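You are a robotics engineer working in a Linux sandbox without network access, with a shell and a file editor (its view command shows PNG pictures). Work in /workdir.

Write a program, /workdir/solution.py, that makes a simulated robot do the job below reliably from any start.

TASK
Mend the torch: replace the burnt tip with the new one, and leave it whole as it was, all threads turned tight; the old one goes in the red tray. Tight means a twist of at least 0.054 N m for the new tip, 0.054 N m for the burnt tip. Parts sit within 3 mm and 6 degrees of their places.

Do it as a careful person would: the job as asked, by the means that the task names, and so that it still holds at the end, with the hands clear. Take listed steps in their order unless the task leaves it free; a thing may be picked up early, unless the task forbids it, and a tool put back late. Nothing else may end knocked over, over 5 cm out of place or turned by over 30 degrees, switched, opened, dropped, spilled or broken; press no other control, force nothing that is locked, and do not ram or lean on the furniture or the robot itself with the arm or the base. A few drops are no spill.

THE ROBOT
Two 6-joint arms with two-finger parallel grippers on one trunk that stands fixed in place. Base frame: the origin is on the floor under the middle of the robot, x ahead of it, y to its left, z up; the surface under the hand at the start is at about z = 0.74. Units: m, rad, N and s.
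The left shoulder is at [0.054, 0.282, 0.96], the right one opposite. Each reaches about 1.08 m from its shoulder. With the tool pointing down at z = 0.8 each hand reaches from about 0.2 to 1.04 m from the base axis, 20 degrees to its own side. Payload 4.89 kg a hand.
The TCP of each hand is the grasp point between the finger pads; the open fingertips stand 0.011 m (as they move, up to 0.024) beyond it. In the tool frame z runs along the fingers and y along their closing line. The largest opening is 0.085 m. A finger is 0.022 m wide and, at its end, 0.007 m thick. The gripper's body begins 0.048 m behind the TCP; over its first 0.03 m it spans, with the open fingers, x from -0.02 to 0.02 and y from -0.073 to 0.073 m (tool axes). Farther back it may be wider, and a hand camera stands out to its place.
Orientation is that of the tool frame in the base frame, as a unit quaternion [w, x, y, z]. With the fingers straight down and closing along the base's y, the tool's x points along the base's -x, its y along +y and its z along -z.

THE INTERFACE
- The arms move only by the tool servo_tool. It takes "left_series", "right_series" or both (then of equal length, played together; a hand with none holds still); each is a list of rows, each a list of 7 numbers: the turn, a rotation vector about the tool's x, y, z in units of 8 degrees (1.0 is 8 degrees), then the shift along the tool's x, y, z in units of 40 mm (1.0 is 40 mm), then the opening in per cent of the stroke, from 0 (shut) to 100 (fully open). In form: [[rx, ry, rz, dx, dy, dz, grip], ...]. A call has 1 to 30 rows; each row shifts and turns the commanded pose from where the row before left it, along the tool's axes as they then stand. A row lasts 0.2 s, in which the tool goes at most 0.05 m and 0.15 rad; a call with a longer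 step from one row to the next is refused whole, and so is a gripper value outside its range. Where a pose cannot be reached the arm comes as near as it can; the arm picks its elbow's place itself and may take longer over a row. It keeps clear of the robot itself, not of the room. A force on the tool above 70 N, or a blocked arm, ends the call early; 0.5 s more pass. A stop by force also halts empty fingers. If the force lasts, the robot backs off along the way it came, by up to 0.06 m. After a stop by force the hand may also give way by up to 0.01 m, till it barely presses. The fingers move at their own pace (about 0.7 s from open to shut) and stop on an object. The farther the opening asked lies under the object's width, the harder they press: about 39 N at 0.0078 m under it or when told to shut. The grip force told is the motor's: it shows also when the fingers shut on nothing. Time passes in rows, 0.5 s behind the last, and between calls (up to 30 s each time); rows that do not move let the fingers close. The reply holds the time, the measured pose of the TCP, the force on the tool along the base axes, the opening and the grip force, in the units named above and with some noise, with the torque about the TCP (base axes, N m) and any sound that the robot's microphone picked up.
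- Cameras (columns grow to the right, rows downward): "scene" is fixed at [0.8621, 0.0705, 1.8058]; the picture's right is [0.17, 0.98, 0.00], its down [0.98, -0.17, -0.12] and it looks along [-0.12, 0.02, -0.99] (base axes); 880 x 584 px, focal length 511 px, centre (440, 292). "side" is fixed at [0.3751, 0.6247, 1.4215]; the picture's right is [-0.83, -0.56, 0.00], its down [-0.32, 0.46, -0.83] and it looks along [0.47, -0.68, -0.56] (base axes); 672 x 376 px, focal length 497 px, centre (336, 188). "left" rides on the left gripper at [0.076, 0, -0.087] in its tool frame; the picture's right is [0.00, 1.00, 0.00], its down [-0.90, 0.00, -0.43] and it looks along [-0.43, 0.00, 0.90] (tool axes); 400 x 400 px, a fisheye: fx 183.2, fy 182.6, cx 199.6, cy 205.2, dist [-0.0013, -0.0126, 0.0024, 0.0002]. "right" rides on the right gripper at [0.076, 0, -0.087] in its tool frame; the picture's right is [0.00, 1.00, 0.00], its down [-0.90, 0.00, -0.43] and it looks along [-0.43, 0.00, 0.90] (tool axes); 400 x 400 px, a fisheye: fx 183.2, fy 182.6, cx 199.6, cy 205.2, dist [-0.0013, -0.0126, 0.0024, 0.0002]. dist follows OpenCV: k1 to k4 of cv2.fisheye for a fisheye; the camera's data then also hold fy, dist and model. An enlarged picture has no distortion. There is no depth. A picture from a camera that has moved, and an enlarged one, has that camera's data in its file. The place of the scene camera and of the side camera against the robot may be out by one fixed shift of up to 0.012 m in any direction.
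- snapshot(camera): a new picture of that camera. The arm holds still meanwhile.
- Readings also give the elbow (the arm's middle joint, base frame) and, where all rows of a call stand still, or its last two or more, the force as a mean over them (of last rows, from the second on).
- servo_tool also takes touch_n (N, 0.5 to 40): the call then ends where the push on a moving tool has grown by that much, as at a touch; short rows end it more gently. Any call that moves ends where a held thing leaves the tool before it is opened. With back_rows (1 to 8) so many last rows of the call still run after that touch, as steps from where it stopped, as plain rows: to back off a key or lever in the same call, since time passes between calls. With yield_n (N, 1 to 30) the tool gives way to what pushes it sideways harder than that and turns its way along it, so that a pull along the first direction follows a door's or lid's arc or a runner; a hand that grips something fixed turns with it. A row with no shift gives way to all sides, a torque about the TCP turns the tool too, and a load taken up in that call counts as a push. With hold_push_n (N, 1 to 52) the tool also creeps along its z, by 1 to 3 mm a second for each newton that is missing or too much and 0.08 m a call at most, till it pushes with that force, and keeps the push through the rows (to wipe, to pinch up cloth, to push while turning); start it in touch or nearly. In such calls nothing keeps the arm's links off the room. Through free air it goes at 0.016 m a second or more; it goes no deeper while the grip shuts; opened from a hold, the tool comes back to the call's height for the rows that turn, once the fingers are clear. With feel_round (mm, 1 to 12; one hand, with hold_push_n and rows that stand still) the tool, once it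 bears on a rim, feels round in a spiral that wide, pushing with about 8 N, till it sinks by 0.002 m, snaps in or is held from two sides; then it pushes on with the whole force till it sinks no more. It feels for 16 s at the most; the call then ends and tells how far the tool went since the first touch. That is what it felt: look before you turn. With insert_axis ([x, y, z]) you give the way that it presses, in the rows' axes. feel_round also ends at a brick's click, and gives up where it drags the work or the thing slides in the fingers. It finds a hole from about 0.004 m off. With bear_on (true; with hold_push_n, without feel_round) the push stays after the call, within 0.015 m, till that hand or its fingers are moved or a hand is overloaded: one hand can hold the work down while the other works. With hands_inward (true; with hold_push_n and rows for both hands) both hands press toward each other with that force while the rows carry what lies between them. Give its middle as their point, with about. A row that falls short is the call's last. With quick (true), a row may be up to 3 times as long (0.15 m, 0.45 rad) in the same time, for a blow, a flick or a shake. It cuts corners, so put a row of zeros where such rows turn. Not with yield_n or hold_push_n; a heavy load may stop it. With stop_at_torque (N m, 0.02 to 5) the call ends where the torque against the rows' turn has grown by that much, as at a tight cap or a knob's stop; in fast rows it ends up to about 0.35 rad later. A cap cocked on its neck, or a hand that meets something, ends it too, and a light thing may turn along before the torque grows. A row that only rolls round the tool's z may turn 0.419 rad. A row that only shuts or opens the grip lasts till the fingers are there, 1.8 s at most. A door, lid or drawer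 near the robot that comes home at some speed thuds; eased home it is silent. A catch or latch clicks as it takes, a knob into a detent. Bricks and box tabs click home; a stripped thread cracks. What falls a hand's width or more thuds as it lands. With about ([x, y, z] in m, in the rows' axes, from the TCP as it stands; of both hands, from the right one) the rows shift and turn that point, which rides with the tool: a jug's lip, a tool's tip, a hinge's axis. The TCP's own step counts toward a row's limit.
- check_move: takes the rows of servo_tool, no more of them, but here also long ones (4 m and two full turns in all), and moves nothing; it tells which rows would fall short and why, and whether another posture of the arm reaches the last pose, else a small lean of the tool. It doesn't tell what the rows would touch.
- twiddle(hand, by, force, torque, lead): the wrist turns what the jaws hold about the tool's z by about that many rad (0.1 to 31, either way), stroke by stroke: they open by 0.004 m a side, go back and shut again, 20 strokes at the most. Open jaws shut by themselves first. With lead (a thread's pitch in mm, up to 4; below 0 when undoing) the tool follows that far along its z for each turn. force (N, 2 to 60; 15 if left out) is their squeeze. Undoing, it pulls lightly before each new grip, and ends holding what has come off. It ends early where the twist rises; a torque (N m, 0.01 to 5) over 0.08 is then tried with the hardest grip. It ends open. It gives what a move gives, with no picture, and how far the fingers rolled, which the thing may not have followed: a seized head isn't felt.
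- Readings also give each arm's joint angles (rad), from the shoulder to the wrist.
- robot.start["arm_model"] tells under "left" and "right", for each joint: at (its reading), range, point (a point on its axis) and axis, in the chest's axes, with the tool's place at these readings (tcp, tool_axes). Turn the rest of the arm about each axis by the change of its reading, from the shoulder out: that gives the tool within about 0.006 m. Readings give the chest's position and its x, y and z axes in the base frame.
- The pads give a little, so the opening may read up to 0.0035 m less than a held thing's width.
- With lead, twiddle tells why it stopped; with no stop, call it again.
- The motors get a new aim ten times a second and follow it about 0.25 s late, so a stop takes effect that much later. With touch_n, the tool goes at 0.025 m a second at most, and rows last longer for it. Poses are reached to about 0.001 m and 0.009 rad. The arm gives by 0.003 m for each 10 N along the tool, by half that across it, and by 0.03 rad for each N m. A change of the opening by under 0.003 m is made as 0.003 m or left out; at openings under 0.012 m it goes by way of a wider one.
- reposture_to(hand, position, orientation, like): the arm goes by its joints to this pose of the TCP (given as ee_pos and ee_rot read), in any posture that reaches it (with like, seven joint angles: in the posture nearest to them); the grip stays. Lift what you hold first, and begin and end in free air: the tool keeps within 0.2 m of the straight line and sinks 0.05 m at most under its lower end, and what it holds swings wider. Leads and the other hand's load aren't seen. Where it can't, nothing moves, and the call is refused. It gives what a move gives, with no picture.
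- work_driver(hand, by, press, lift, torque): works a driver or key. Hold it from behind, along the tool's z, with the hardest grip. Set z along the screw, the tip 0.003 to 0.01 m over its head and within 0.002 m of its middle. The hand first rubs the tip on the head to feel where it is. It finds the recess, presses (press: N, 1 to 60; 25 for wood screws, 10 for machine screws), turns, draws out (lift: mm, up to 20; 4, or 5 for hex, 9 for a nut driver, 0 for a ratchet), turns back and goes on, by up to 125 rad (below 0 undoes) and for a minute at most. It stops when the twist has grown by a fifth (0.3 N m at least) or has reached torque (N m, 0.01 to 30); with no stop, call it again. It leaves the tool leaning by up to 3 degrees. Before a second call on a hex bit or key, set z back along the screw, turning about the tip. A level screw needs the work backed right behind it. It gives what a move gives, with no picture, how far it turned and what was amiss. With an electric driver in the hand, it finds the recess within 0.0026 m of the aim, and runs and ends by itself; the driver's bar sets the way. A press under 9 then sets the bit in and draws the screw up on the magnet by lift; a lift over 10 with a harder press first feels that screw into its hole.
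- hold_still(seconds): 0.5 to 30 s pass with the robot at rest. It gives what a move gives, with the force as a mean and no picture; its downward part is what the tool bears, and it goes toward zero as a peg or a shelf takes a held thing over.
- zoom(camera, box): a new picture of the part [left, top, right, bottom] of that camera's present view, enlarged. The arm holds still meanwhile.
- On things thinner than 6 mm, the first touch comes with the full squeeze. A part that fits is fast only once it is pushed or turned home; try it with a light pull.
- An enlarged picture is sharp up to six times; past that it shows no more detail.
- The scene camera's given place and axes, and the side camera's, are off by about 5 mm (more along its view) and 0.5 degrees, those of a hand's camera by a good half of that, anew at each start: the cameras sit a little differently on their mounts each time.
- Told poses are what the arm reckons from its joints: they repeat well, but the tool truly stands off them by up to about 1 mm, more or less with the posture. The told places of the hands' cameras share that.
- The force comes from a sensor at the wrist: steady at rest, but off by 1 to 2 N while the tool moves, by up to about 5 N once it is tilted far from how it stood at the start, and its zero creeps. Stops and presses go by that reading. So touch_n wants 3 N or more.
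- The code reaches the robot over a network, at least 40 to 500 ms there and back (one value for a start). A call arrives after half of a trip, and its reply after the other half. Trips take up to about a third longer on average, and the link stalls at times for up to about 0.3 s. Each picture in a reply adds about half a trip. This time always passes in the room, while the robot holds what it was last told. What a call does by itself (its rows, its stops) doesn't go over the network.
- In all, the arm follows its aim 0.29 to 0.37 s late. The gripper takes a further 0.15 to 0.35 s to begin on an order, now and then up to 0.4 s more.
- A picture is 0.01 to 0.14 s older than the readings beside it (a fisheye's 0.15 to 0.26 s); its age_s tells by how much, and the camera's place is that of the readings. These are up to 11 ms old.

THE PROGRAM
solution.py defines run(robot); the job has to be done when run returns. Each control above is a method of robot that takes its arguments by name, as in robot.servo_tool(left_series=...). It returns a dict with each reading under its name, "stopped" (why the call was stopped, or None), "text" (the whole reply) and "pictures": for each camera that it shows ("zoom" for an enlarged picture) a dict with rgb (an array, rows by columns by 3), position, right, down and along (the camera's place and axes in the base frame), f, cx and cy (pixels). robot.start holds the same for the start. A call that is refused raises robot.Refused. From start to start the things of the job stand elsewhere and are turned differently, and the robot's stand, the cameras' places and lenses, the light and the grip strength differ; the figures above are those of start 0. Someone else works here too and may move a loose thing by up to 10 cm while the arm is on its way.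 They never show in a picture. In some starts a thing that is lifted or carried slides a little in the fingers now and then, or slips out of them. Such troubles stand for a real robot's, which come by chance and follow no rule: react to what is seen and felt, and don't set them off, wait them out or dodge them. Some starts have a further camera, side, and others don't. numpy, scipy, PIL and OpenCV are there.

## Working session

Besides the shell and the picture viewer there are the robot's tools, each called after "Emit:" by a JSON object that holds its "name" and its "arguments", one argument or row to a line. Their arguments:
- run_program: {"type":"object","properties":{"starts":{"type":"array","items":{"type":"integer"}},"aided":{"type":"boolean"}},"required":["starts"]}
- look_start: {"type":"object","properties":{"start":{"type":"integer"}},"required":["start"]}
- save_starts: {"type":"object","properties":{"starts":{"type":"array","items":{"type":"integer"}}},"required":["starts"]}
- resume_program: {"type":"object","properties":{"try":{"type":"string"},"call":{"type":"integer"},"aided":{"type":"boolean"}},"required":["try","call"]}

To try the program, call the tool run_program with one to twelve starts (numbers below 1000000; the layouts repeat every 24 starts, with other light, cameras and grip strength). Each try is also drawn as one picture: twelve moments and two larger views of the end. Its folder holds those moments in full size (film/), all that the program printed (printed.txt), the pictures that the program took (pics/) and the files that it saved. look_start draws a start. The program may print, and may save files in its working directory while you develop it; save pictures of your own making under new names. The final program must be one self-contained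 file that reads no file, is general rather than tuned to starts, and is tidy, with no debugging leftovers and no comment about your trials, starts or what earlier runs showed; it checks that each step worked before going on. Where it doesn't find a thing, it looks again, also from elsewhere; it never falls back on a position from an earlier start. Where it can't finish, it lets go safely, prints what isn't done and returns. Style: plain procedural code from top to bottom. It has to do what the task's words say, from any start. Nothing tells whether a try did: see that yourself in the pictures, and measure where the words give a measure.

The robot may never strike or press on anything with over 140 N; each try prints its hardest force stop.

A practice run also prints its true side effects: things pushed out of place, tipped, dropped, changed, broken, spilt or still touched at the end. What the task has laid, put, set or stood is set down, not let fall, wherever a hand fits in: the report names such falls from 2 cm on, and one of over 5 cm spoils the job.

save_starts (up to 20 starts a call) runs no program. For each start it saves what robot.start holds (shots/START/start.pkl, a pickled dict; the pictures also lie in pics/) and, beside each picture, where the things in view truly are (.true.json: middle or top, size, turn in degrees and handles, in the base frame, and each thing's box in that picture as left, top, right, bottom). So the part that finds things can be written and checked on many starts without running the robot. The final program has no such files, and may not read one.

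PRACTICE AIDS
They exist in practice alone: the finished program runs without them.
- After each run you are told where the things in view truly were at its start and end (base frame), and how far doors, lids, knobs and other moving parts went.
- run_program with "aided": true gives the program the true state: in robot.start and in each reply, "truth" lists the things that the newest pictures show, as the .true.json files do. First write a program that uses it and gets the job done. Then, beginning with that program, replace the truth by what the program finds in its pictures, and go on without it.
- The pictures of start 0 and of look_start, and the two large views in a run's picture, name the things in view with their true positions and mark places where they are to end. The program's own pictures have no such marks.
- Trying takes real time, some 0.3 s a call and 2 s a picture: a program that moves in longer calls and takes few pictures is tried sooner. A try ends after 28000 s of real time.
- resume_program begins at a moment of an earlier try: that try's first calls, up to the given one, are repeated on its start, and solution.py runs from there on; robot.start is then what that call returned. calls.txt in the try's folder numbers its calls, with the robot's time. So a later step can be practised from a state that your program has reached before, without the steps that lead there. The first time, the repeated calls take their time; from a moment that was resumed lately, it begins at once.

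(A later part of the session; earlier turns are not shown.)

```bash
cd /workdir; cat dev/c_room.py dev/d_see.py
```

```text
# ---------------------------------------------------------------- keeping clear

def block(x, y, z, step=0.004):
    """Points that fill a box, given its ranges along the three axes."""
    axes = [np.linspace(low, high, int(np.ceil((high - low) / step)) + 1) for low, high in (x, y, z)]
    return np.stack(np.meshgrid(*axes, indexing="ij"), -1).reshape(-1, 3)


# The torch's frame stands on the bench under the head, with x toward the tail.
TORCH = np.concatenate([block((start, end), (-half, half), heights) for start, end, half, heights in (
    (0.032, 0.22, 0.04, (0, 0.008)), (0.092, 0.111, 0.028, (0, 0.066)), (0.171, 0.19, 0.028, (0, 0.066)),
    (0.07, 0.255, 0.017, (0.021, 0.055)), (0.115, 0.167, 0.014, (0.055, 0.072)), (0.02, 0.07, 0.009, (0.029, 0.056)),
    (-0.011, 0.024, 0.011, (0.045, 0.11)), (-0.006, 0.006, 0.006, (0.11, 0.125)))])
TRAY = block((-0.06, 0.06), (-0.045, 0.045), (0, 0.03))
TRAY = TRAY[(np.abs(TRAY[:, 0]) > 0.055) | (np.abs(TRAY[:, 1]) > 0.04)]
CELL = 0.003
BENCH = block((0.3, 1.2), (-0.6, 0.69), (0, 0), CELL)[:, :2].reshape(301, -1, 2)
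LAYERS = np.arange(0.002, 0.28, 0.009)


def at_height(places, height):
    return np.concatenate([places, np.zeros_like(places[..., :1]) + job.table + height], -1)


def voxels():
    return np.stack([at_height(BENCH[::3, ::3], height) for height in LAYERS], 2)


def skin(part):
    """Points on a part, in its own frame."""
    heights, radii = np.array(part.profile).T / 1000
    levels = np.union1d(heights, np.arange(0, part.length, 0.004))
    return np.array([turn("z", angle) @ [radius, 0, level]
                     for level, radius in zip(levels, np.interp(levels, heights, radii)) for angle in HEADINGS])


def claim(points):
    """These points are a known thing: its place need no longer count as taken by an unknown one."""
    job.solid[cKDTree(points[:, :2]).query(BENCH[::3, ::3])[0] < 0.012] = False


def map_obstacles(without=None):
    points = [voxels()[job.solid], carry(job.torch, TORCH), carry(job.tray, TRAY)]
    points += [carry(part.pose, part.skin) for part in job.parts
               if part.pose is not None and part is not without and part is not job.held]
    job.obstacles = cKDTree(np.concatenate(points))


def gripper(opening):
    """Points of the gripper in the tool frame, each with the distance that it has to keep."""
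    if opening not in job.grippers:
        y, z = opening / 2, fingertip(opening)
        fingers = [(block((-0.011, 0.011), (y, y + 0.007), (z - 0.007, z), 0.007), 0.0015),
                   (block((-0.011, 0.011), (y, y + 0.014), (z - 0.037, z - 0.008), 0.008), 0.0025),
                   (block((-0.018, 0.018), (y, y + 0.031), (-0.048, z - 0.039), 0.016), 0.004),
                   (block((-0.02, 0.02), (0.01, 0.066), (-0.085, -0.055), 0.02), 0.008)]
        pieces = fingers + [(points * [1, -1, 1], margin) for points, margin in fingers] + [
            (block((-0.055, -0.03), (-0.02, 0.02), (-0.14, -0.085), 0.025), 0.008),
            (block((0.04, 0.099), (-0.014, 0.014), (-0.127, -0.085), 0.02), 0.008),
            (block((0, 0), (0, 0), (-0.242, -0.1), 0.03), 0.055)]
        job.grippers[opening] = np.concatenate([np.c_[points, np.full(len(points), margin)] for points, margin in pieces])
    return job.grippers[opening]


def forearm(hand, pose):
    """Points along the wrist's housings and the forearm."""
    heading, reach, height = posture_of(hand, pose)[:3]
    rise = np.arctan2(height, reach) + np.arccos(np.clip((reach ** 2 + height ** 2 + 0.027) / (0.85 * np.hypot(reach, height)), -1, 1))
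    elbow, wrist = 0.425 * np.array([np.cos(rise), 0, np.sin(rise)]), np.array([reach, 0, height])
    across = np.array([0, 0.1 * SIDE[hand], 0])
    points = np.r_[np.linspace(wrist, elbow, 8), np.linspace(wrist + 0.2 * across, wrist - 1.34 * across, 4)]
    return carry(frame(shoulder(hand), turn("z", heading)), points)


def room(hand, pose, opening, load=None):
    """The least distance to spare between the arm, with any load, and the things on the bench."""
    if not reachable(hand, pose):
        return -1.0
    shape, arm = gripper(opening), forearm(hand, pose)
    points, margins = np.r_[carry(pose, shape[:, :3]), arm], np.r_[shape[:, 3], np.full(len(arm), 0.065)]
    if (points[:, 2] - margins).min() < job.table - 0.001:
        return -1.0
    if load is not None:
        points = np.r_[points, carry(pose @ job.in_hand, load.skin[::5])]
        margins = np.r_[margins, np.full(len(points) - len(margins), 0.002)]
    return min(0.03, (job.obstacles.query(points, distance_upper_bound=0.1)[0] - margins).min())


def choose(choices, opening, hover, complaint):
    """Of choices (hand, pose, merit, ...) the one with most merit and room, on the way down from hover too."""
    best, most = None, -np.inf
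    for choice in sorted(choices, key=lambda choice: -choice[2]):
        hand, pose, merit = choice[:3]
        if merit + 0.015 <= most:
            break
        if any(np.abs(pose - failed).max() < 0.05 for failed in job.failed):
            continue
        spare = 0.015
        for height in np.linspace(0, hover, int(hover / 0.02) + 2):
            if spare > 0 and spare + merit > most:
                spare = min(spare, room(hand, shifted(pose, height * UP), opening))
        if spare > 0 and spare + merit > most:
            best, most = choice, spare + merit
    if best is None:
        raise Trouble(complaint)
    return best


def raised(hand, pose, level, pulled_in):
    posture = posture_of(hand, shifted(pose, (level - pose[2, 3]) * UP))
    posture[1] = min(posture[1], np.sqrt(0.8 ** 2 - posture[2] ** 2) - pulled_in)
    return pose_of(hand, posture)


def travel(hand, goal):
    """Take the tool to a pose through free air, by the lowest way that is clear."""
    start, opening = tool(hand), round(max(gap(hand), job.opening[hand]), 3)
    wanted = min(0.015, *(room(hand, pose, opening, job.held) - 0.002 for pose in (start, goal)))
    best, most = None, min(wanted, 0) - 1e-6
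    for pulled_in, lift in product((0, 0.15), (0, 0.03, 0.06, 0.1, 0.15, 0.2, 0.28)):
        level = max(start[2, 3], goal[2, 3]) + lift
        corners = [start, raised(hand, start, level, pulled_in), raised(hand, goal, level, pulled_in), goal]
        route = [pose for a, b in zip(corners, corners[1:]) for pose in sweep(hand, a, b)]
        spare = min(room(hand, pose, opening, job.held) for pose in route)
        if spare > most:
            best, most = route, spare
        if spare >= wanted:
            break
    if best is None:
        job.failed.append(goal)
        raise Trouble("the arm finds no clear way")
    stopped = play(hand, best + [goal])
    shift, rotation = difference(tool(hand), goal)
    if stopped or np.linalg.norm(shift) > 0.01 or np.linalg.norm(rotation) > 0.08:
        job.failed.append(goal)
        raise Trouble(f"the {hand} arm did not get where it was sent ({stopped})")


def park(hand):
    job.opening[hand] = STROKE
    travel(hand, frame([0.33, 0.36 * SIDE[hand], 1.12], DOWN))


def use(hand):
    """One arm works at a time, while the other waits at its side."""
    if job.busy not in (None, hand):
        park(job.busy)
    job.busy = hand


# ---------------------------------------------------------------- pictures

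HUES = {"blue": (126, 25, 0.25), "red": (-16, 14, 0.55), "copper": (-49, 15, 0.25), "brass": (-75, 14, 0.35)}
BLURS = (0.011, 0.0045, 0.0015)


def project(view, points):
    """Pixel places of points in the base frame."""
    x, y, z = np.moveaxis((points - view["position"]) @ np.array([view["right"], view["down"], view["along"]]).T, -1, 0)
    if view.get("model") == "fisheye":
        radius = np.hypot(x, y) + 1e-9
        angle = np.arctan2(radius, z)
        scale = angle * np.polyval([*view["dist"][::-1], 1], angle ** 2) / radius
    else:
        scale = 1 / np.maximum(z, 1e-3)
    return np.stack([view["cx"] + view["f"] * scale * x, view["cy"] + view.get("fy", view["f"]) * scale * y], -1)


def sample(image, pixels):
    flat = pixels.reshape(-1, pixels.shape[-2], 2).astype(np.float32) - 0.5
    return cv2.remap(image, flat, None, cv2.INTER_LINEAR).reshape(*pixels.shape[:-1], *image.shape[2:])


def as_view(hand, picture):
    """A picture of a hand's camera, with the camera at its measured place."""
    return dict(picture, hand=hand, gap=gap(hand), position=picture["position"] + tool(hand)[:3, :3] @ job.mount[hand])


def snapshot(hand):
    return as_view(hand, call("snapshot", camera=hand)["pictures"][hand])


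def zoom(wide, target, half):
    """An enlarged picture of what a wide one shows within half of a target."""
    size = half / np.linalg.norm(target - wide["position"]) * wide["f"]
    middle = np.clip(project(wide, target), size, len(wide["rgb"]) - size)
    reply = call("zoom", camera=wide["hand"], box=[*(middle - size).tolist(), *(middle + size).tolist()])
    return as_view(wide["hand"], reply["pictures"]["zoom"])


def in_sight(view, pixels):
    """Which places of a wide picture lie in its round field and aren't hidden by the fingers."""
    u, v = np.moveaxis((pixels - [view["cx"], view["cy"]]) / view["f"], -1, 0)
    between = (np.abs(u) < 0.27) & (v < 0.5) & (view["gap"] > 0.08)
    return (np.hypot(u, v) < 1.02) & ((v < (0.13 if view["gap"] > 0.08 else -0.03)) | between)


def chroma(view):
    """Red and blue against green, and brightness, all as logarithms."""
    red, green, blue = np.log(cv2.GaussianBlur(view["rgb"].astype(np.float32), (0, 0), 0.7) + 8).transpose(2, 0, 1)
    return np.dstack([red - green, blue - green, green])


def tint(view, colour):
    """For each pixel, from 0 to 1: has it this colour?"""
    red, blue, light = chroma(view).transpose(2, 0, 1)
    if colour in HUES:
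        hue, width, saturation = HUES[colour]
        off = (np.degrees(np.arctan2(blue, red)) - hue + 180) % 360 - 180
        return np.exp(-0.5 * (off / width) ** 2) * np.clip(np.hypot(red, blue) / saturation, 0, 1) ** 2
    mat = job.mat[view["hand"]]
    light = light - mat[2]
    bare = np.exp(-0.5 * (np.hypot(red - mat[0], blue - mat[1]) / 0.065) ** 4) * np.clip(4 * light + 4.4, 0, 1)
    grey = (1 - bare) * np.clip(3 - np.hypot(red, blue) / 0.15, 0, 1)
    return {"mat": bare, "steel": grey, "white": grey * np.clip(3 * light + 1.2, 0, 1),
            "dark": grey * np.clip(-3 * light - 1.0, 0, 1)}[colour].astype(np.float32)


def edge_map(view, blur):
    """Strength and direction of the colour edges in a picture, at a blur given as an angle."""
    blur = max(1, blur * view["f"])
    image = cv2.GaussianBlur(view["rgb"].astype(np.float32), (0, 0), blur)
    light = cv2.GaussianBlur(image.mean(2), (0, 0), 4 * blur + 4)[..., None] + 30
    dx, dy = (cv2.Sobel(image, -1, *order) * blur / 8 / light for order in ((1, 0), (0, 1)))
    return np.dstack([(dx * dx).sum(2), (dx * dy).sum(2), (dy * dy).sum(2)])


def edge_match(view, edges, points, tangents):
    """For each point of a model's outline, from 0 to 1: does an edge run there, and that way?"""
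    pixels = project(view, points)
    tx, ty = np.moveaxis(unit(project(view, points + 1e-4 * tangents) - pixels), -1, 0)
    xx, xy, yy = np.moveaxis(sample(edges, pixels), -1, 0)
    across = xx * ty * ty - 2 * xy * tx * ty + yy * tx * tx
    strength = np.sqrt(np.maximum(2 * across - xx - yy, 0))
    return strength / (strength + 0.06)


def climb(score, best, spread, rounds=7):
    """Random search for the highest score, narrowing as it goes."""
    for _ in range(rounds):
        trials = best + spread * job.random.standard_normal((160, len(best)))
        trials[0] = best
        elite = trials[np.argsort(-score(trials))[:14]]
        best, spread = elite[0], 0.35 * spread + 0.75 * elite.std(0)
    return best, score(best[None])[0]


def search(scores, centre, scope, spread):
    """The best fit within scope of a centre: the best of many trials on the blurred score, followed through the sharper."""
    fits = []
    for _ in range(4):
        trials = np.array(centre) + np.array(scope) * job.random.uniform(-1, 1, (1000, len(scope)))
        best = climb(scores[1], trials[np.argmax(scores[0](trials))], np.array(spread))[0]
        fits.append(climb(scores[2], best, np.array(spread) / 4))
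    return max(fits, key=lambda fit: fit[1])


def strokes(ends, step):
    """Points and tangents along straight edges, each given by its two ends."""
    lines = [np.linspace(a, b, int(np.linalg.norm(b - a) / step) + 2) for a, b in np.array(ends, float)]
    return np.concatenate(lines), np.concatenate([unit(np.gradient(points, axis=0)) for points in lines])


# ---------------------------------------------------------------- surveying the bench

# Coloured rectangles by which a thing is known from above: colour, height, from x, to x, half width, weight.
TORCH_PATCHES = [("red", 0.06, 0.123, 0.159, 0.007, 1.0), ("red", 0.06, 0.1, 0.18, 0.03, -1.0),
                 ("blue", 0.008, 0.032, 0.22, 0.04, 4.0), ("blue", 0.008, 0.02, 0.232, 0.052, -4.0),
                 ("brass", 0.038, 0.24, 0.255, 0.008, 0.7)]
TRAY_PATCHES = [("red", height, -half, half, half - 0.015, weight) for height in (0.0, 0.03)
                for half, weight in ((0.06, 2.0), (0.075, -1.5))]


def survey_poses(hand, scatter=0.0):
    for x, y, yaw in ((0.42, 0.2, 2.45), (0.78, 0.3, 2.45), (0.78, 0.1, 2.25), (0.62, 0.12, 0)):
        x, y = np.array([x, y]) + scatter * job.random.uniform((-1, -0.5), (0, 2))
        yield frame([x, y * SIDE[hand], 1.05], turn("z", yaw * SIDE[hand]) @ DOWN)


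def calibrate(hand):
    """Measure where the camera truly sits on the hand, from where it sees the fingertips."""
    use(hand)
    for pose in survey_poses(hand):
        travel(hand, pose)
        set_opening(hand, 0.04)
        pose, y, z = tool(hand), gap(hand) / 2 + 0.0002, fingertip(gap(hand))
        view = zoom(snapshot(hand), carry(pose, 0.012 * UP), 0.032)
        ends = np.array([((0.011, y + 0.002, z), (0.011, y + 0.006, z)), ((-0.008, y, z), (0.007, y, z)),
                         ((-0.011, y, z - 0.004), (-0.011, y, z - 0.025)),
                         ((0.011, y + 0.007, z - 0.002), (0.011, y + 0.007, z - 0.012)),
                         ((0.011, y + 0.002, z - 0.002), (0.011, y + 0.002, z - 0.034)),
                         ((0.011, y + 0.002, z - 0.0348), (0.011, y + 0.006, z - 0.0348))])
        ends = carry(pose, np.r_[ends, ends * [1, -1, 1]])
        points = np.linspace(ends[:, 0], ends[:, 1], 10).reshape(-1, 3)
        tangents = np.tile(unit(ends[:, 1] - ends[:, 0]), (10, 1))
        scores = [lambda trials, edges=edge_map(view, blur): edge_match(view, edges, points - trials[:, None], tangents).mean(1)
                  for blur in BLURS]
        offset, score = search(scores, [0, 0, 0], [0.012] * 3, [0.0015] * 3)
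        if score > 0.6:
            job.mount[hand] = offset @ pose[:3, :3]
            return
    raise Trouble(f"the {hand} camera does not make out the fingers")


def carve(view):
    """Whatever a wide view shows against the bare mat is empty, and so is all above it."""
    pixels = project(view, voxels())
    job.solid &= ~(in_sight(view, pixels) & (sample(cv2.erode(tint(view, "mat"), np.ones((2, 2))), pixels) > 0.6))
    job.solid = np.logical_and.accumulate(job.solid, axis=2)


def survey(scatter=0.0):
    views = []
    for hand in sorted(SIDE, key=lambda hand: hand != job.busy):
        use(hand)
        job.opening[hand] = STROKE
        colours = []
        for pose in survey_poses(hand, scatter):
            travel(hand, pose)
            views.append(snapshot(hand))
            pixels = project(views[-1], at_height(BENCH[50:200:4, 100:300:4], 0))
            colours.append(sample(chroma(views[-1]), pixels)[in_sight(views[-1], pixels)])
        job.mat[hand] = np.median(np.concatenate(colours), 0)
    return views


def plan_view(views, colour, height):
    """The bench from above at a height: how far the views agree on a colour."""
    total, count = 0, 0
    for view in views:
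        pixels = project(view, at_height(BENCH, height))
        seen = in_sight(view, pixels)
        total, count = total + seen * sample(tint(view, colour), pixels), count + seen
    return (total / np.maximum(count, min(2, len(views)))).astype(np.float32)


def match_patches(views, patches):
    """The pose on the bench at which coloured rectangles fit best, or None if they fit nowhere."""
    plans = {key: plan_view(views, *key) for key in {patch[:2] for patch in patches}}
    reach = int(max(patch[3] for patch in patches) / CELL) + 12
    grid = np.stack(np.mgrid[-reach:reach + 1, -reach:reach + 1], -1) * CELL
    best, most = None, 1.0
    for yaw in np.radians(np.arange(0, 360, 3)):
        x, y = np.moveaxis(grid @ turn("z", yaw)[:2, :2], -1, 0)
        kernels = dict.fromkeys(plans, 0)
        for colour, height, start, end, half, weight in patches:
            inside = (x > start) & (x < end) & (np.abs(y) < half)
            kernels[colour, height] += weight * inside / inside.sum()
        score = sum(cv2.filter2D(plans[key], -1, kernels[key], borderType=cv2.BORDER_CONSTANT) for key in plans)
        if score.max() > most:
            best, most = frame(at_height(BENCH.reshape(-1, 2)[score.argmax()], 0), turn("z", yaw)), score.max()
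    return best


def sightings(views, part):
    """Places where the wide views show a small patch of the part's colour, the likeliest first."""
    plan = plan_view(views, part.colour, 0.01)
    score = cv2.GaussianBlur(plan, (0, 0), part.width / 3 / CELL) - cv2.GaussianBlur(plan, (0, 0), 1.25 * part.width / CELL)
    peaks = (score == ndimage.maximum_filter(score, 15)) & (score > 0.1)
    return at_height(BENCH[peaks][np.argsort(-score[peaks])], 0.01)


# ---------------------------------------------------------------- looking closely

def outline(part):
    """The part as an eye far out on its y axis sees it: edges, their tangents, points on it and points beside it."""
    profile = np.array(part.profile) / 1000
    sides = [((side * r0, 0, h0), (side * r1, 0, h1))
             for (h0, r0), (h1, r1) in zip(profile, profile[1:]) if h1 - h0 > 0.002 for side in (1, -1)]
    points, tangents = strokes(sides, 0.002)
    for height, radius in profile:
        if np.sum(profile[:, 0] == height) > 1 or height in (0, part.length):
            angles = np.linspace(0, np.pi * (2 if height in (0, part.length) else 1), int(radius / 0.0005), endpoint=False)
            points = np.r_[points, np.c_[radius * np.cos(angles), radius * np.sin(angles), np.full_like(angles, height)]]
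            tangents = np.r_[tangents, np.c_[-np.sin(angles), np.cos(angles), 0 * angles]]
    heights = np.linspace(0.05, 0.95, 12) * part.length
    radii = np.interp(heights, *profile.T)
    on = np.concatenate([np.c_[side * radii, np.sqrt(1 - side ** 2) * radii, heights] for side in (-0.75, 0, 0.75)])
    beside = np.concatenate([np.c_[side * (radii + 0.003), 0 * radii, heights] for side in (-1, 1)])
    return points, tangents, on, beside


def axis_of(trials):
    yaw, rise = trials[..., 3], trials[..., 4]
    return np.stack([np.cos(yaw) * np.cos(rise), np.sin(yaw) * np.cos(rise), np.sin(rise)], -1)


def likeness(part, views, blur):
    """A score for trials (middle x, y, z, yaw, rise) of how well the part's outline and colour fit the views."""
    points, tangents, on, beside = outline(part)
    maps = [(view, edge_map(view, blur),
             cv2.GaussianBlur(tint(view, part.colour), (0, 0), max(1, blur * view["f"]))) for view in views]

    def score(trials):
        axes, total = axis_of(trials), 0
        feet = (trials[:, :3] - axes * part.length / 2)[:, None]
        for view, edges, colour in maps:
            across = unit(np.cross(view["position"] - trials[:, :3], axes))
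            basis = np.stack([across, np.cross(axes, across), axes], 1)
            inner, outer = (sample(colour, project(view, feet + places @ basis)).mean(1) for places in (on, beside))
            total += edge_match(view, edges, feet + points @ basis, tangents @ basis).mean(1) + 0.5 * (inner - outer)
        return total / len(maps)

    return score


def fit_part(part, views, place, mounted):
    """The pose of the part near a place, standing or lying, that fits the views best; and how well it fits."""
    scores, (x, y, _) = [likeness(part, views, blur) for blur in BLURS], place
    height, scope = (part.seat + 0.025, [0.008, 0.008, 0.03]) if mounted else (0.002, [0.02, 0.02, 0.003])
    fits = [search(scores, [x, y, job.table + height + part.length / 2, 0, np.pi / 2], [*scope, 0, 0], [0.002] * 3 + [0, 0])]
    for yaw in () if mounted else (0, np.pi):
        fits.append(search(scores, [x, y, job.table + height + part.width / 2, yaw, 0], [*scope, np.pi / 2, 0], [0.002] * 3 + [0.1, 0.1]))
    best, score = max(fits, key=lambda fit: fit[1])
    axes = turn("ZY", [best[3] + np.pi, (best[4] if abs(best[4]) > 0.07 else 0) - np.pi / 2])
    return frame(best[:3] - axes[:, 2] * part.length / 2, axes), score


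def look(place, distance, hands):
    """Yields wide views of a place from two sides, by the first of the hands that can get there."""
    first = -UP
    map_obstacles()
    for _ in range(2):
        choices = []
        for (rank, hand), lean, yaw, offset in product(enumerate(hands), (0, 0.45), HEADINGS, (-0.03, 0.02, 0.07)):
            axes = turn("ZYZ", [bearing(hand, place), -lean, yaw]) @ DOWN
            pose = frame(place - axes @ [offset, 0, distance], axes)
            sight = unit(carry(pose, CAMERA) - place)
            if sight[2] > 0.7 and (job.held is None or offset > 0.05):
                spare = job.obstacles.query(place + np.arange(0.05, 0.15, 0.01)[:, None] * sight)[0].min()
                apart = min(1, np.linalg.norm(sight - first)) + min(0.5, np.hypot(*sight[:2]))
                merit = 2 * min(spare, 0.03) + 0.06 * apart - 0.002 * swing(hand, pose) - 0.2 * rank - 0.02 * lean
                choices.append((hand, pose, merit, sight))
        hand, pose, _, sight = choose(choices, STROKE, 0, "no camera can be brought over the place")
        hands, first = [hand], sight
        use(hand)
        if job.held is None:
            job.opening[hand] = STROKE
        travel(hand, pose)
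        view = snapshot(hand)
        carve(view)
        yield view


def middle(part):
    return carry(part.pose, part.length / 2 * UP)


def over_head(place):
    return np.linalg.norm(place[:2] - job.torch[:2, 3]) < 0.015 and place[2] > job.table + 0.09


def examine(part, place):
    """Look closely for a part near a place. Notes its pose and tells if it is there."""
    views = [zoom(view, place, 0.025 + part.length / 2) for view in look(place, 0.075, job.hands)]
    pose, score = fit_part(part, views, place, over_head(place))
    if score > part.sure:
        part.pose = pose
        claim(carry(pose, part.skin))
    return score > part.sure


def locate(part):
    """Find a part where it was last known to be, or else anywhere on the bench."""
    if examine(part, part.last if part.pose is None else middle(part)):
        return
    part.pose = None
    for scatter in (0, 0.06, 0.12):
        if any(examine(part, place) for place in sightings(survey(scatter), part)[:4]):
            return
    raise Trouble(f"the {part.name} is nowhere to be seen")


def locate_tray():
    tray = match_patches(list(look(job.tray[:3, 3], 0.17, [job.busy] if job.held else job.hands)), TRAY_PATCHES)
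    if tray is None and job.held is None:
        tray = match_patches(survey(0.06), TRAY_PATCHES)
    if tray is None:
        raise Trouble("the red tray is not where it was")
    job.tray = tray
```

```bash
cd /workdir; cat dev/e_handle.py dev/z_dev.py
```

```text
# ---------------------------------------------------------------- handling

HOVER = 0.08


def upright(part):
    return part.pose[2, 2] > 0.99


def mounted(part):
    return over_head(middle(part))


def is_tip(part):
    return part.profile is TIP_PROFILE


def spread(part):
    """The opening at which the fingers pass a part."""
    return round(part.width + 0.016, 3)


def grasps(part):
    """Ways to take a part: (hand, tool pose, merit, whether it can then be stood on end)."""
    if upright(part):
        holds = [(frame(part.hold * UP, turn("z", yaw) @ DOWN), 0, True) for yaw in HEADINGS]
    else:
        holds, level = [], abs(part.pose[2, 2]) < 0.01
        best_station, reach = max(0.0205, part.length / 2 - 0.002), fingertip(part.width)
        for slant, flip, roll, along, depth in product((0.87, 0.78, 0.6, 0.35, 0, -0.35, -0.7), (0, np.pi), (0,),
                                                       (0, -0.005, 0.013), (0.37, 0.25)):
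            axes = turn("ZY", [roll, -np.pi / 2 - slant])
            corner = turn("z", roll) @ [-depth * part.width, 0, best_station + along]
            edge = corner - 0.011 * np.sign(slant) * axes[:, 0]
            stands = level and slant > 0.7 and roll == 0 and along == 0
            merit = 0.01 * stands - 0.003 * (abs(roll) / 0.3 + abs(along) / 0.01 + (depth < 0.3))
            holds.append((frame(edge - reach * axes[:, 2], axes @ turn("z", flip)), merit, stands))
    return [(hand, part.pose @ hold, merit - 0.006 * rank - 0.0005 * swing(hand, part.pose @ hold), stands)
            for rank, hand in enumerate(job.hands[:1] if mounted(part) else job.hands) for hold, merit, stands in holds]


def come_down(hand, goal, beyond):
    """Lower the tool to a pose, and a little beyond, feeling its way. Tells how far above the pose it stopped."""
    near = shifted(goal, 0.008 * UP)
    if not move(hand, near, 0.005, touch_n=5):
        settle(hand, near)
        move(hand, shifted(goal, -beyond * UP), 0.001, touch_n=4)
    return tool(hand)[2, 3] - goal[2, 3]


def rise(hand, height):
    return move(hand, shifted(tool(hand), height * UP), 0.005, touch_n=30)


def check_hold():
    if gap(job.busy) < 0.4 * job.held.width:
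        raise Trouble(f"the {job.held.name} is no longer in the fingers")


def twist(hand, **arguments):
    """Turn a tip along its thread until the wrist has a reason to stop, and give that reason."""
    for _ in range(4):
        stopped = call("twiddle", hand=hand, **arguments)["stopped"] or ""
        job.opening[hand] = 0.0 if gap(hand) < 0.016 else gap(hand)
        if stopped:
            break
        pose = tool(hand)
        yaw = np.arctan2(-pose[0, 1], pose[1, 1])
        settle(hand, frame([*job.torch[:2, 3], pose[2, 3]], turn("z", yaw) @ DOWN))
    return stopped


def take(part):
    """Grip a part, unscrew it if it is a tip on the torch, and lift it clear."""
    map_obstacles(without=part)
    hover = HOVER if upright(part) else HOVER / 2
    hand, goal, _, job.can_stand = choose(grasps(part), spread(part) + 0.01 * mounted(part), hover, f"the {part.name} can't be reached")
    use(hand)
    map_obstacles()
    job.opening[hand] = spread(part)
    travel(hand, shifted(goal, hover * UP))
    if come_down(hand, goal, 0) > 0.003:
        job.failed.append(goal)
        raise Trouble(f"the fingers met something on the way to the {part.name}")
    settle(hand, goal)
    set_opening(hand, 0)
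    if not 0.6 * part.width < gap(hand) < part.width + 0.004:
        raise Trouble(f"the fingers missed the {part.name}")
    job.in_hand = np.linalg.inv(goal) @ part.pose
    job.in_hand[[0, 2], 3] = (np.linalg.inv(tool(hand)) @ part.pose)[[0, 2], 3]
    job.can_stand = job.can_stand and gap(hand) > part.width - 0.002
    if mounted(part) and is_tip(part) and "come off" not in twist(hand, by=-31, force=30, lead=-PITCH):
        raise Trouble(f"the {part.name} did not come off its thread")
    job.held = part
    stopped = rise(hand, hover)
    check_hold()
    if stopped:
        job.held = None
        raise Trouble(f"the {part.name} does not come free")


def resting(part, axes, place):
    """The tool's pose at which the held part, turned to these axes, rests with its middle over a place."""
    foot = place - axes[:, 2] * part.length / 2
    foot[2] = place[2] - (part.skin @ axes[2]).min()
    return frame(foot, axes) @ np.linalg.inv(job.in_hand)


def let_go(part):
    hand = job.busy
    part.pose, job.held = tool(hand) @ job.in_hand, None
    set_opening(hand, spread(part))
    rise(hand, HOVER if upright(part) else HOVER / 2)


def set_down(part, choices, complaint):
    """Carry the held part to the best of these poses, lower it until it bears, and let go."""
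    map_obstacles()
    hand, goal = choose(choices, spread(part), HOVER / 2, complaint)[:2]
    travel(hand, shifted(goal, HOVER / 2 * UP))
    check_hold()
    if come_down(hand, goal, 0.005) > 0.012:
        job.failed.append(goal)
        raise Trouble(f"the {part.name} met something on its way down")
    check_hold()
    let_go(part)


def put_aside(part):
    """Stand the held part on open bench; if it can't stand from this hold, lay it so that the next hold serves."""
    map_obstacles()
    hand, here = job.busy, tool(job.busy)[:3, 3]
    spots = at_height(BENCH[::10, ::10].reshape(-1, 2), 0)
    spots = spots[spots[:, 0] > job.front + 0.12]
    spare = job.obstacles.query(spots)[0]
    merits = 0.5 * np.minimum(spare, 0.1) - 0.05 * sum(np.linalg.norm(spots - place, axis=1) for place in (here, job.torch[:3, 3]))
    choices = []
    for index in [index for index in np.argsort(-merits) if spare[index] > 0.04
                  and reachable(job.hands[0], frame(spots[index] + 0.2 * UP, DOWN))][:60]:
        spot, merit = spots[index], merits[index]
        if job.can_stand:
            poses = [resting(part, turn("z", yaw), spot) for yaw in HEADINGS]
            choices += [(hand, pose, merit - 0.001 * swing(hand, pose)) for pose in poses]
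        for yaw in bearing(job.hands[0], spot) + np.array([0, -0.5, 0.5]):
            slanted = turn("ZYZ", [yaw, -0.8, np.pi]) @ DOWN
            if room(job.hands[0], frame(spot + 0.03 * UP, slanted), spread(part)) > 0.01:
                choices.append((hand, resting(part, turn("ZY", [yaw, -np.pi / 2]), spot), merit - 1))
    set_down(part, choices, f"there is no room to put the {part.name} down")


def back_off():
    """After a failed step: note a part as lost or put it down, and lift the open hand clear."""
    hand, part = job.busy, job.held
    if part is not None and gap(hand) > 0.4 * part.width:
        rise(hand, HOVER / 2)
        return put_aside(part)
    if part is not None:
        part.pose, job.held = None, None
        part.last = at_height(tool(hand)[:2, 3], part.seat + part.length / 2 if over_head(tool(hand)[:3, 3]) else 0.01)
    set_opening(hand, min(STROKE, max(gap(hand) + 0.016, job.opening[hand])))
    rise(hand, HOVER)


# ---------------------------------------------------------------- the steps of the job

def stands_ready(part):
    return (upright(part) and part.pose[2, 3] < job.table + 0.012
            and reachable(job.hands[0], frame(part.pose[:3, 3] + 0.15 * UP, DOWN)))


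def stand_aside(part):
    take(part)
    put_aside(part)


def in_tray(part):
    x, y, z = carry(np.linalg.inv(job.tray), middle(part))
    return abs(x) < 0.055 and abs(y) < 0.04 and z < 0.03


def discard(part):
    locate_tray()
    take(part)
    locate_tray()
    hand, choices = job.busy, []
    for x, y, yaw, lean, spin in product((0, -0.015, 0.015), (0, -0.008, 0.008), HEADINGS, (0.5, np.pi / 2), HEADINGS[::3]):
        pose = resting(part, turn("ZYZ", [yaw, -lean, spin]), carry(job.tray, np.array([x, y, 0.004])))
        choices.append((hand, pose, -0.2 * np.hypot(x, y) - 0.001 * swing(hand, pose)))
    set_down(part, choices, "the hand does not get into the tray")


def seated(part):
    return mounted(part) and part.home and abs(part.pose[2, 3] - job.table - part.seat) < 0.0025


def install(part):
    if not (mounted(part) or stands_ready(part)):
        return stand_aside(part)
    take(part)
    hand, seat = job.busy, job.torch[:3, 3] + (part.seat + THREAD * is_tip(part)) * UP
    map_obstacles()
    poses = [frame(seat, turn("z", yaw)) @ np.linalg.inv(job.in_hand) for yaw in HEADINGS]
    goal = choose([(hand, pose, -0.001 * swing(hand, pose)) for pose in poses], spread(part) + 0.01, HOVER,
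                  "the torch can't be reached")[1]
    travel(hand, shifted(goal, HOVER * UP))
    check_hold()
    settle(hand, shifted(goal, HOVER * UP))
    come_down(hand, goal, 0.002)
    for _ in range(3):
        check_hold()
        call("servo_tool", **{hand + "_series": [[0] * 7] * 5}, hold_push_n=part.push, feel_round=4)
        if tool(hand)[2, 3] - goal[2, 3] < 0.0015:
            break
    else:
        raise Trouble(f"the {part.name} does not go onto the torch")
    if is_tip(part):
        part.pose, job.held = frame(seat), None
        part.home = "torque asked" in twist(hand, by=31, force=15, lead=PITCH, torque=TIGHT)
    else:
        part.home = True
    let_go(part)


def achieve(part, done, act):
    """Look at a part and act on it, over and again, until it is seen to be as it should."""
    for _ in range(8):
        try:
            locate(part)
            if done(part):
                return
            act(part)
        except Trouble as trouble:
            print("Trying again:", trouble)
            back_off()
    raise Trouble(f"the {part.name} did not get to its place")


def find_things(shroud, new_tip):
    """Survey the bench, and measure where the torch's head is."""
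    for hand in SIDE:
        calibrate(hand)
    views = []
    for scatter in (0, 0.06, 0.12):
        views += survey(scatter)
        torch, tray = match_patches(views, TORCH_PATCHES), match_patches(views, TRAY_PATCHES)
        tips = sightings(views, new_tip)
        if torch is not None and tray is not None and len(tips):
            break
    else:
        raise Trouble("the torch, the red tray or the new tip is nowhere to be seen")
    job.torch, job.tray, new_tip.last = torch, tray, tips[0]
    job.solid[:] = True
    for view in views:
        carve(view)
    job.front = np.percentile(BENCH[::3, ::3, 0][~job.solid[:, :, 0]], 1)
    job.solid[BENCH[::3, ::3, 0] < job.front] = False
    claim(np.r_[carry(torch, TORCH), carry(tray, block((-0.06, 0.06), (-0.045, 0.045), (0, 0)))])
    job.hands = sorted(SIDE, key=lambda hand: np.linalg.norm(torch[:3, 3] - shoulder(hand)))
    for part in job.parts:
        if part is not new_tip:
            part.pose = frame(torch[:3, 3] + part.seat * UP)
    locate(shroud)
    if not mounted(shroud):
        raise Trouble("the shroud is not on the torch")
    job.torch[:2, 3] = shroud.pose[:2, 3]


def run(robot):
    job.robot, job.readings, job.random = robot, robot.start, np.random.default_rng(0)
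    job.opening, job.mount, job.mat = dict.fromkeys(SIDE, STROKE), dict.fromkeys(SIDE, np.zeros(3)), {}
    job.table, job.busy, job.held, job.failed, job.grippers = TABLE, None, None, [], {}
    job.solid, job.obstacles = np.zeros(voxels().shape[:3], bool), cKDTree(np.zeros((1, 3)))
    job.parts = [SimpleNamespace(name=name, pose=None, home=False, **facts) for name, facts in PARTS.items()]
    for part in job.parts:
        part.skin = skin(part)
    shroud, diffuser, burnt_tip, new_tip = job.parts
    find_things(shroud, new_tip)
    for part in (new_tip, shroud, diffuser):
        achieve(part, stands_ready, stand_aside)
    achieve(burnt_tip, in_tray, discard)
    for part in (new_tip, diffuser, shroud):
        achieve(part, seated, install)
    park(job.busy)


# ================================================================ development harness
import pickle, time, traceback
np.set_printoptions(precision=1, suppress=True, linewidth=200)
NAMES = {"shroud": "torch shroud", "diffuser": "gas diffuser", "burnt tip": "burnt tip", "new tip": "new tip"}
DEV = SimpleNamespace(truth={}, fits=[], hands=[], log=[], use_truth=True, surveys=[])
_print = print
def log(*a):
    DEV.log.append(f"{job.readings.get('time', 0):6.0f} " + " ".join(str(x) for x in a)); open("log.txt", "a").write(DEV.log[-1] + "\n")
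def print(*a):
    log("PRINT", *a); _print(*a)
_call = call
def call(control, **arguments):
    r = _call(control, **arguments)
    if r.get("pictures") and r.get("truth"):
        for t in r["truth"]:
            if "centre" in t: DEV.truth[t["name"]] = dict(t, at=r.get("time", job.readings.get("time")))
    s = r.get("stopped")
    if s and "changed by as much" not in s: log("   stop:", control, s[:130], "z", round(tool(job.busy)[2, 3], 4), "gap", gap(job.busy))
    return r
_fit = fit_part
def fit_part(part, views, place, mounted):
    pose, score = _fit(part, views, place, mounted)
    t = DEV.truth.get(NAMES[part.name]); mid = carry(pose, part.length / 2 * UP)
    DEV.fits.append(dict(name=part.name, views=views, place=place, mounted=mounted, truth=t, pose=pose, score=score, mat=dict(job.mat), mount=dict(job.mount)))
    yaw = np.degrees(np.arctan2(pose[1, 2], pose[0, 2])); tilt = np.degrees(np.arccos(pose[2, 2]))
    if t is None:
        log("fit", part.name, f"{score:.2f}", mid * 1e3, f"yaw {yaw:.0f} tilt {tilt:.0f}"); return pose, score
    err = (mid - t["centre"]) * 1e3
    log("fit", part.name, f"{score:.2f} err", err, f"yaw {yaw:.0f}/{t['yaw']} tilt {tilt:.0f}/{t['tilt']}", "at", np.array(t["centre"]) * 1e3)
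    if DEV.use_truth and (np.linalg.norm(err) > 2.5 or score < part.sure):
        log("   FIT BAD")
        if np.linalg.norm(np.array(t["centre"]) - place) > 0.03: return pose, 0
        if t["tilt"] < 5: return frame(np.array(t["centre"]) - part.length / 2 * UP), 1
    return pose, score
def wrap(name):
    f = globals()[name]
    def g(part, *a):
        log(name, part.name); return f(part, *a)
    globals()[name] = g
for n in ("take", "put_aside", "discard", "install"): wrap(n)
_check = check_hold
def check_hold():
    hand, part = job.busy, job.held
    want = tool(hand) @ job.in_hand; mid = carry(want, part.length / 2 * UP)
    if DEV.use_truth:
        v = zoom(snapshot(hand), mid, 0.045); t = DEV.truth.get(NAMES[part.name])
        DEV.hands.append(dict(name=part.name, view=v, tool=tool(hand), in_hand=job.in_hand.copy(), truth=t, mat=dict(job.mat)))
        if t: log("   held", hand, part.name, "gap", gap(hand), "off(tool)", (t["centre"] - mid) @ tool(hand)[:3, :3] * 1e3, f"tilt {np.degrees(np.arccos(want[2,2])):.0f}/{t['tilt']}", "tcp", tool(hand)[:3, 3] * 1e3)
    _check()
_survey = survey
def survey(scatter=0.0):
    log("survey", scatter); v = _survey(scatter); DEV.surveys.append(dict(views=v, truth=dict(DEV.truth), mat=dict(job.mat))); return v
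_run = run
def run(robot):
    DEV.use_truth = bool(robot.start.get("truth")); t0 = time.process_time()
    try:
        _run(robot)
    except Exception:
        log(traceback.format_exc()); _print(traceback.format_exc()[-600:])
    log("end cpu", round(time.process_time() - t0))
    pickle.dump(dict(fits=DEV.fits, hands=DEV.hands, surveys=DEV.surveys), open("dev.pkl", "wb"))
```

```bash
cd /workdir; cat runs/016_start23/log.txt; ls runs/016_start23 runs/016_start23/film; cat dev/off.py dev/showfit.py; cat /tmp/t5.py /tmp/t6.py
```

```text
    26 survey 0
   107 fit shroud 0.76 err [ 2.  -0.3 -4.7] yaw -0/-90.0 tilt 0/0 at [735. -30. 870.]
   107    FIT BAD
   121 fit new tip 0.92 err [-0.3 -1.2 -3.3] yaw 176/176.0 tilt 90/90 at [644.  -7. 746.]
   121    FIT BAD
   121 take new tip
   121 PRINT Trying again: the new tip can't be reached
   139 fit new tip 0.92 err [ 0.2 -1.  -2.7] yaw 176/176.0 tilt 90/90 at [644.  -7. 746.]
   139    FIT BAD
   139 take new tip
   159    held right new tip gap 0.014 off(tool) [-1.9  0.2 -1.9] tilt 90/90 tcp [636.3  -7.7 804.1]
   159 put_aside new tip
   167    held right new tip gap 0.014 off(tool) [-1.4 -0.6 -1.9] tilt 0/1 tcp [599.4  -7.5 810.3]
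   177    held right new tip gap 0.014 off(tool) [-2.   0.2 -2. ] tilt 0/1 tcp [600.2  -8.1 769.8]
   197 fit new tip 0.72 err [ 0.2 -2.  -5. ] yaw -0/89.0 tilt 0/0 at [600. -27. 762.]
   197    FIT BAD
   210 fit shroud 0.82 err [-0.6 -1.6 -2.7] yaw -0/-90.0 tilt 0/0 at [735. -30. 870.]
   210    FIT BAD
   210 take shroud
   236    held right shroud gap 0.0267 off(tool) [0.2 0.2 0.9] tilt 0/0 tcp [735.2 -30.3 970.2]
   236 put_aside shroud
   242    held right shroud gap 0.0267 off(tool) [ 0.3 -0.5  0.2] tilt 0/0 tcp [ 569.5 -150.   835.5]
   248    held right shroud gap 0.0267 off(tool) [-0.  -0.1  0.1] tilt 0/0 tcp [ 570.  -150.5  795.4]
   266 fit shroud 0.44 err [  8.4 -18.6   0.8] yaw -64/-90.0 tilt 127/0 at [ 570. -150.  774.]
   266    FIT BAD
   280 fit diffuser 1.00 err [ 0.9 -3.4  0.6] yaw -0/-90.0 tilt 0/0 at [735. -30. 870.]
   280    FIT BAD
   280 take diffuser
   301    held right diffuser gap 0.0197 off(tool) [ 0.   0.3 -0.6] tilt 0/0 tcp [735.3 -30.5 964.9]
   301 put_aside diffuser
   307    held right diffuser gap 0.0192 off(tool) [-0.1  0.2 -0.7] tilt 0/0 tcp [569.3  90.3 811.8]
   315    held right diffuser gap 0.0192 off(tool) [ 0.2 -0.2 -0.8] tilt 0/0 tcp [569.8  89.6 770.7]
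   332 fit diffuser 0.72 err [ 0.3 -3.2  0.6] yaw 180/-107.0 tilt 0/0 at [570.  90. 757.]
   332    FIT BAD
   346 fit burnt tip 0.73 err [ 0.6 -1.7 -1.6] yaw -0/-90.0 tilt 0/0 at [735. -30. 879.]
   346 discard burnt tip
   358 take burnt tip
   489    stop: twiddle it has come off its thread and is still held z 0.9004 gap 0.014
   493    held right burnt tip gap 0.014 off(tool) [-0.5  0.3 -2. ] tilt 1/0 tcp [735.  -29.7 980.2]
   511    held right burnt tip gap 0.0124 off(tool) [-1.4  0.3 -2.1] tilt 29/28 tcp [804.2  60.5 816.2]
   518    held right burnt tip gap 0.0124 off(tool) [-0.9 -0.4 -1.9] tilt 29/28 tcp [804.4  60.2 775.1]
   534 fit burnt tip 0.90 err [ 1.9 -1.5 -3.3] yaw 146/-122.0 tilt 90/90 at [792.  64. 750.]
   534    FIT BAD
   548 fit new tip 0.81 err [ 2.1  0.6 -1.1] yaw -0/89.0 tilt 0/0 at [600. -27. 762.]
   548 install new tip
   548 take new tip
   570    held right new tip gap 0.0124 off(tool) [-2.   0.3 -0.3] tilt 0/0 tcp [602.  -26.7 854.4]
   575    held right new tip gap 0.0124 off(tool) [-1.6 -0.3  1.1] tilt 0/0 tcp [734.5 -29.3 976.9]
   586    held right new tip gap 0.0124 off(tool) [-2.6 -0.2  1.1] tilt 0/0 tcp [735.5 -30.2 900.9]
   593    stop: servo_tool stopped in row 5 (right hand): it sank and bears again, or is held from two sides; the commanded pose is now the measured one z 0.898 gap 0.0124
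   695    stop: twiddle the twist at the wrist rose to the torque asked for z 0.8943 gap 0.0192
   712 fit new tip 0.82 err [ 0.4 -1.8 -1.1] yaw -0/90.0 tilt 0/0 at [735. -30. 879.]
   725 fit diffuser 0.76 err [ 0.6 -2.9  0.3] yaw -0/-107.0 tilt 0/0 at [570.  90. 757.]
   725    FIT BAD
   725 install diffuser
   725 take diffuser
   743    held right diffuser gap 0.0192 off(tool) [ 0.1 -0.3  0.3] tilt 0/0 tcp [569.6  89.8 852.5]
   748    held right diffuser gap 0.0192 off(tool) [ 0.1  0.1 -0.2] tilt 0/0 tcp [735.  -29.2 965. ]
   760    held right diffuser gap 0.0192 off(tool) [ 0.3 -0.3  0.1] tilt 0/1 tcp [734.8 -30.1 885.3]
   766    stop: servo_tool stopped in row 5 (right hand): it sank and bears again, or is held from two sides; the commanded pose is now the measured one z 0.8852 gap 0.0192
   783 fit diffuser 0.98 err [-2.  -1.9 -0.1] yaw -0/-107.0 tilt 0/0 at [735. -30. 870.]
   783    FIT BAD
   796 fit shroud 0.43 err [-1.5 -1.1 -1.5] yaw 180/-90.0 tilt 0/0 at [ 570. -150.  774.]
   796 install shroud
   796 take shroud
   819    held right shroud gap 0.0267 off(tool) [-1.2  0.2 -2.3] tilt 0/0 tcp [ 567.7 -151.2  873.1]
   824    held right shroud gap 0.0267 off(tool) [-1.1  0.1 -2.1] tilt 0/0 tcp [735.9 -30.1 969.3]
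   831    held right shroud gap 0.0267 off(tool) [-1.1 -0.2 -1.7] tilt 0/1 tcp [734.9 -29.8 939.7]
   840    stop: servo_tool stopped in row 5 (right hand): it sank and bears again, or is held from two sides; the commanded pose is now the measured one z 0.8876 gap 0.0267
   857 fit shroud 0.88 err [-0.1 -0.7 -4.2] yaw -0/-90.0 tilt 0/1 at [735. -30. 870.]
   857    FIT BAD
   868 end cpu 48
runs/016_start23:
calls.txt
dev.pkl
film
film.png
log.txt
pics
printed.txt
solution.py

runs/016_start23/film:
00_0s.png
01_31s.png
02_60s.png
03_98s.png
04_130s.png
05_167s.png
06_229s.png
07_288s.png
08_367s.png
09_548s.png
10_733s.png
11_868s.png
import pickle,glob,sys,os
for _f in 'a_head b_motion c_room d_see e_handle'.split(): exec(open(f'/workdir/dev/{_f}.py').read())
np.set_printoptions(precision=1,suppress=True,linewidth=200)
job.table=TABLE; job.random=np.random.default_rng(0)
P={n:SimpleNamespace(name=n,**f) for n,f in PARTS.items()}
def draw(part,v,pose,col=(255,255,0),im=None,k=1):
    im=cv2.resize(v['rgb'],None,fx=k,fy=k) if im is None else im
    if pose is None: return im
    a=pose[:3,2]; mid=pose[:3,3]+a*part.length/2; ac=unit(np.cross(v['position']-mid,a))
    pts=pose[:3,3]+outline(part)[0]@np.stack([ac,np.cross(a,ac),a])
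    for u in project(v,pts)*k: cv2.circle(im,(int(u[0]),int(u[1])),1,col,-1)
    return im
def sheet(ims,cols,out='/tmp/a.png',w=None):
    if w: ims=[cv2.resize(i,(w,w),interpolation=cv2.INTER_AREA) for i in ims]
    while len(ims)%cols: ims.append(ims[0]*0)
    cv2.imwrite(out,np.vstack([np.hstack(ims[i:i+cols]) for i in range(0,len(ims),cols)])[:,:,::-1])
def label(im,t):
    cv2.putText(im,t,(3,16),0,0.55,(0,0,0),3); cv2.putText(im,t,(3,16),0,0.55,(255,255,255),1); return im
exec(open('/workdir/dev/off.py').read())
D=pickle.load(open(sys.argv[1]+'/dev.pkl','rb')); idx=[int(i) for i in sys.argv[2:]] or range(len(D['fits']))
ims=[label(draw(P[D['fits'][i]['name']],v,D['fits'][i]['pose']),f"{i} {D['fits'][i]['name']} {D['fits'][i]['score']:.2f}") for i in idx for v in D['fits'][i]['views']]
sheet(ims,4 if len(ims)<=12 else 6,w=None if len(ims)<=12 else 300)
exec(open('/workdir/dev/off.py').read())
np.set_printoptions(precision=2)
D=pickle.load(open(sys.argv[1]+'/dev.pkl','rb'))
rows=[]
for f in D['fits']:
    t=f['truth']; part=P[f['name']]; job.mat=f['mat']
    if t['tilt']>5 and f['name']!='new tip': continue
    C=np.array(t['centre']); yaw=np.radians(t['yaw']); rise=np.pi/2 if t['tilt']<5 else 0
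    for v in f['views']:
        S=[likeness(part,[v],b) for b in BLURS]; Rc=np.array([v['right'],v['down'],v['along']])
        d=C-v['position']; s=unit(d); e1=unit(np.cross(v['down'],s)); e2=np.cross(s,e1)
        w=lambda sc:(lambda X:sc(np.c_[C+X[:,:1]*e1+X[:,1:2]*e2+X[:,2:3]*s,np.full(len(X),yaw),np.full(len(X),rise)]))
        o,sc=search([w(x) for x in S],[0,0,0],[.005,.005,0],[.001,.001,.002])
        c=Rc@d; print(f['name'],v['hand'],'dist',round(np.linalg.norm(d),3),'ang',np.degrees(np.arctan2(c[:2],c[2])),'off',o*1e3,round(sc,2))
print({k:v*1e3 for k,v in f['mount'].items()})
exec(open('/tmp/t4.py').read().split("if __name__")[0])
np.set_printoptions(precision=2)
out=[]
for f in sorted(glob.glob('/workdir/runs/009*/views.pkl')):
    W=pickle.load(open(f,'rb')); T={t['name']:t for v in W for t in v['truth'] if 'centre' in t}
    A=np.array(T['torch shroud']['centre']); A[2]=.74
    tr=T['red tray']; F=frame([*tr['centre'][:2],.77],turn('z',np.radians(tr['yaw'])))
    e=[(A+[s*.04,-.032,.008],A+[s*.04,-.22,.008]) for s in(1,-1)]+[(A+[-.04,y,.008],A+[.04,y,.008]) for y in(-.032,-.22)]
    e+=[(A+[-.028,y,.061],A+[.028,y,.061]) for y in(-.092,-.111,-.171,-.19)]
    e+=[(carry(F,np.array([-.05,s*.045,0])),carry(F,np.array([.05,s*.045,0]))) for s in(1,-1)]+[(carry(F,np.array([s*.06,-.035,0])),carry(F,np.array([s*.06,.035,0]))) for s in(1,-1)]
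    p,t=strokes(e,.004)
    for h in SIDE:
        fv=[v for v in W if v['tag']=='fingers' and v['hand']==h][1]; d,_=cal(fv,G)
        S=[dict(v,position=v['position']+v['tool'][:3,:3]@d) for v in W if v['tag']=='survey' and v['hand']==h]
        def mk(b):
            E=[edge_map(v,b) for v in S]
            def sc(X):
                tot=0
                for v,e in zip(S,E):
                    R=v['tool'][:3,:3]; c=carry(v['tool'],np.array([0,0,.012])); ok=in_sight(v,project(v,p))
                    if ok.sum()<10: continue
                    M=Rotation.from_rotvec(X@np.array([v['right'],v['down'],v['along']])).as_matrix()
                    q=c+np.einsum('nij,mj->nmi',M,p[ok]-c)
                    tot=tot+edge_match(v,e,q,t[ok]).sum(1)
                return tot
            return sc
        o,s=search([mk(b) for b in(.015,.008,.005)],[0,0,0],[.03,.03,.01],[.004]*3)
        print(f[-12:-10],h,'mount',d*1e3,'rot deg',np.degrees(o)); out.append([*d*1e3,*np.degrees(o)])
out=np.array(out); print(out.mean(0),out.std(0)); print(np.corrcoef(out.T))
```

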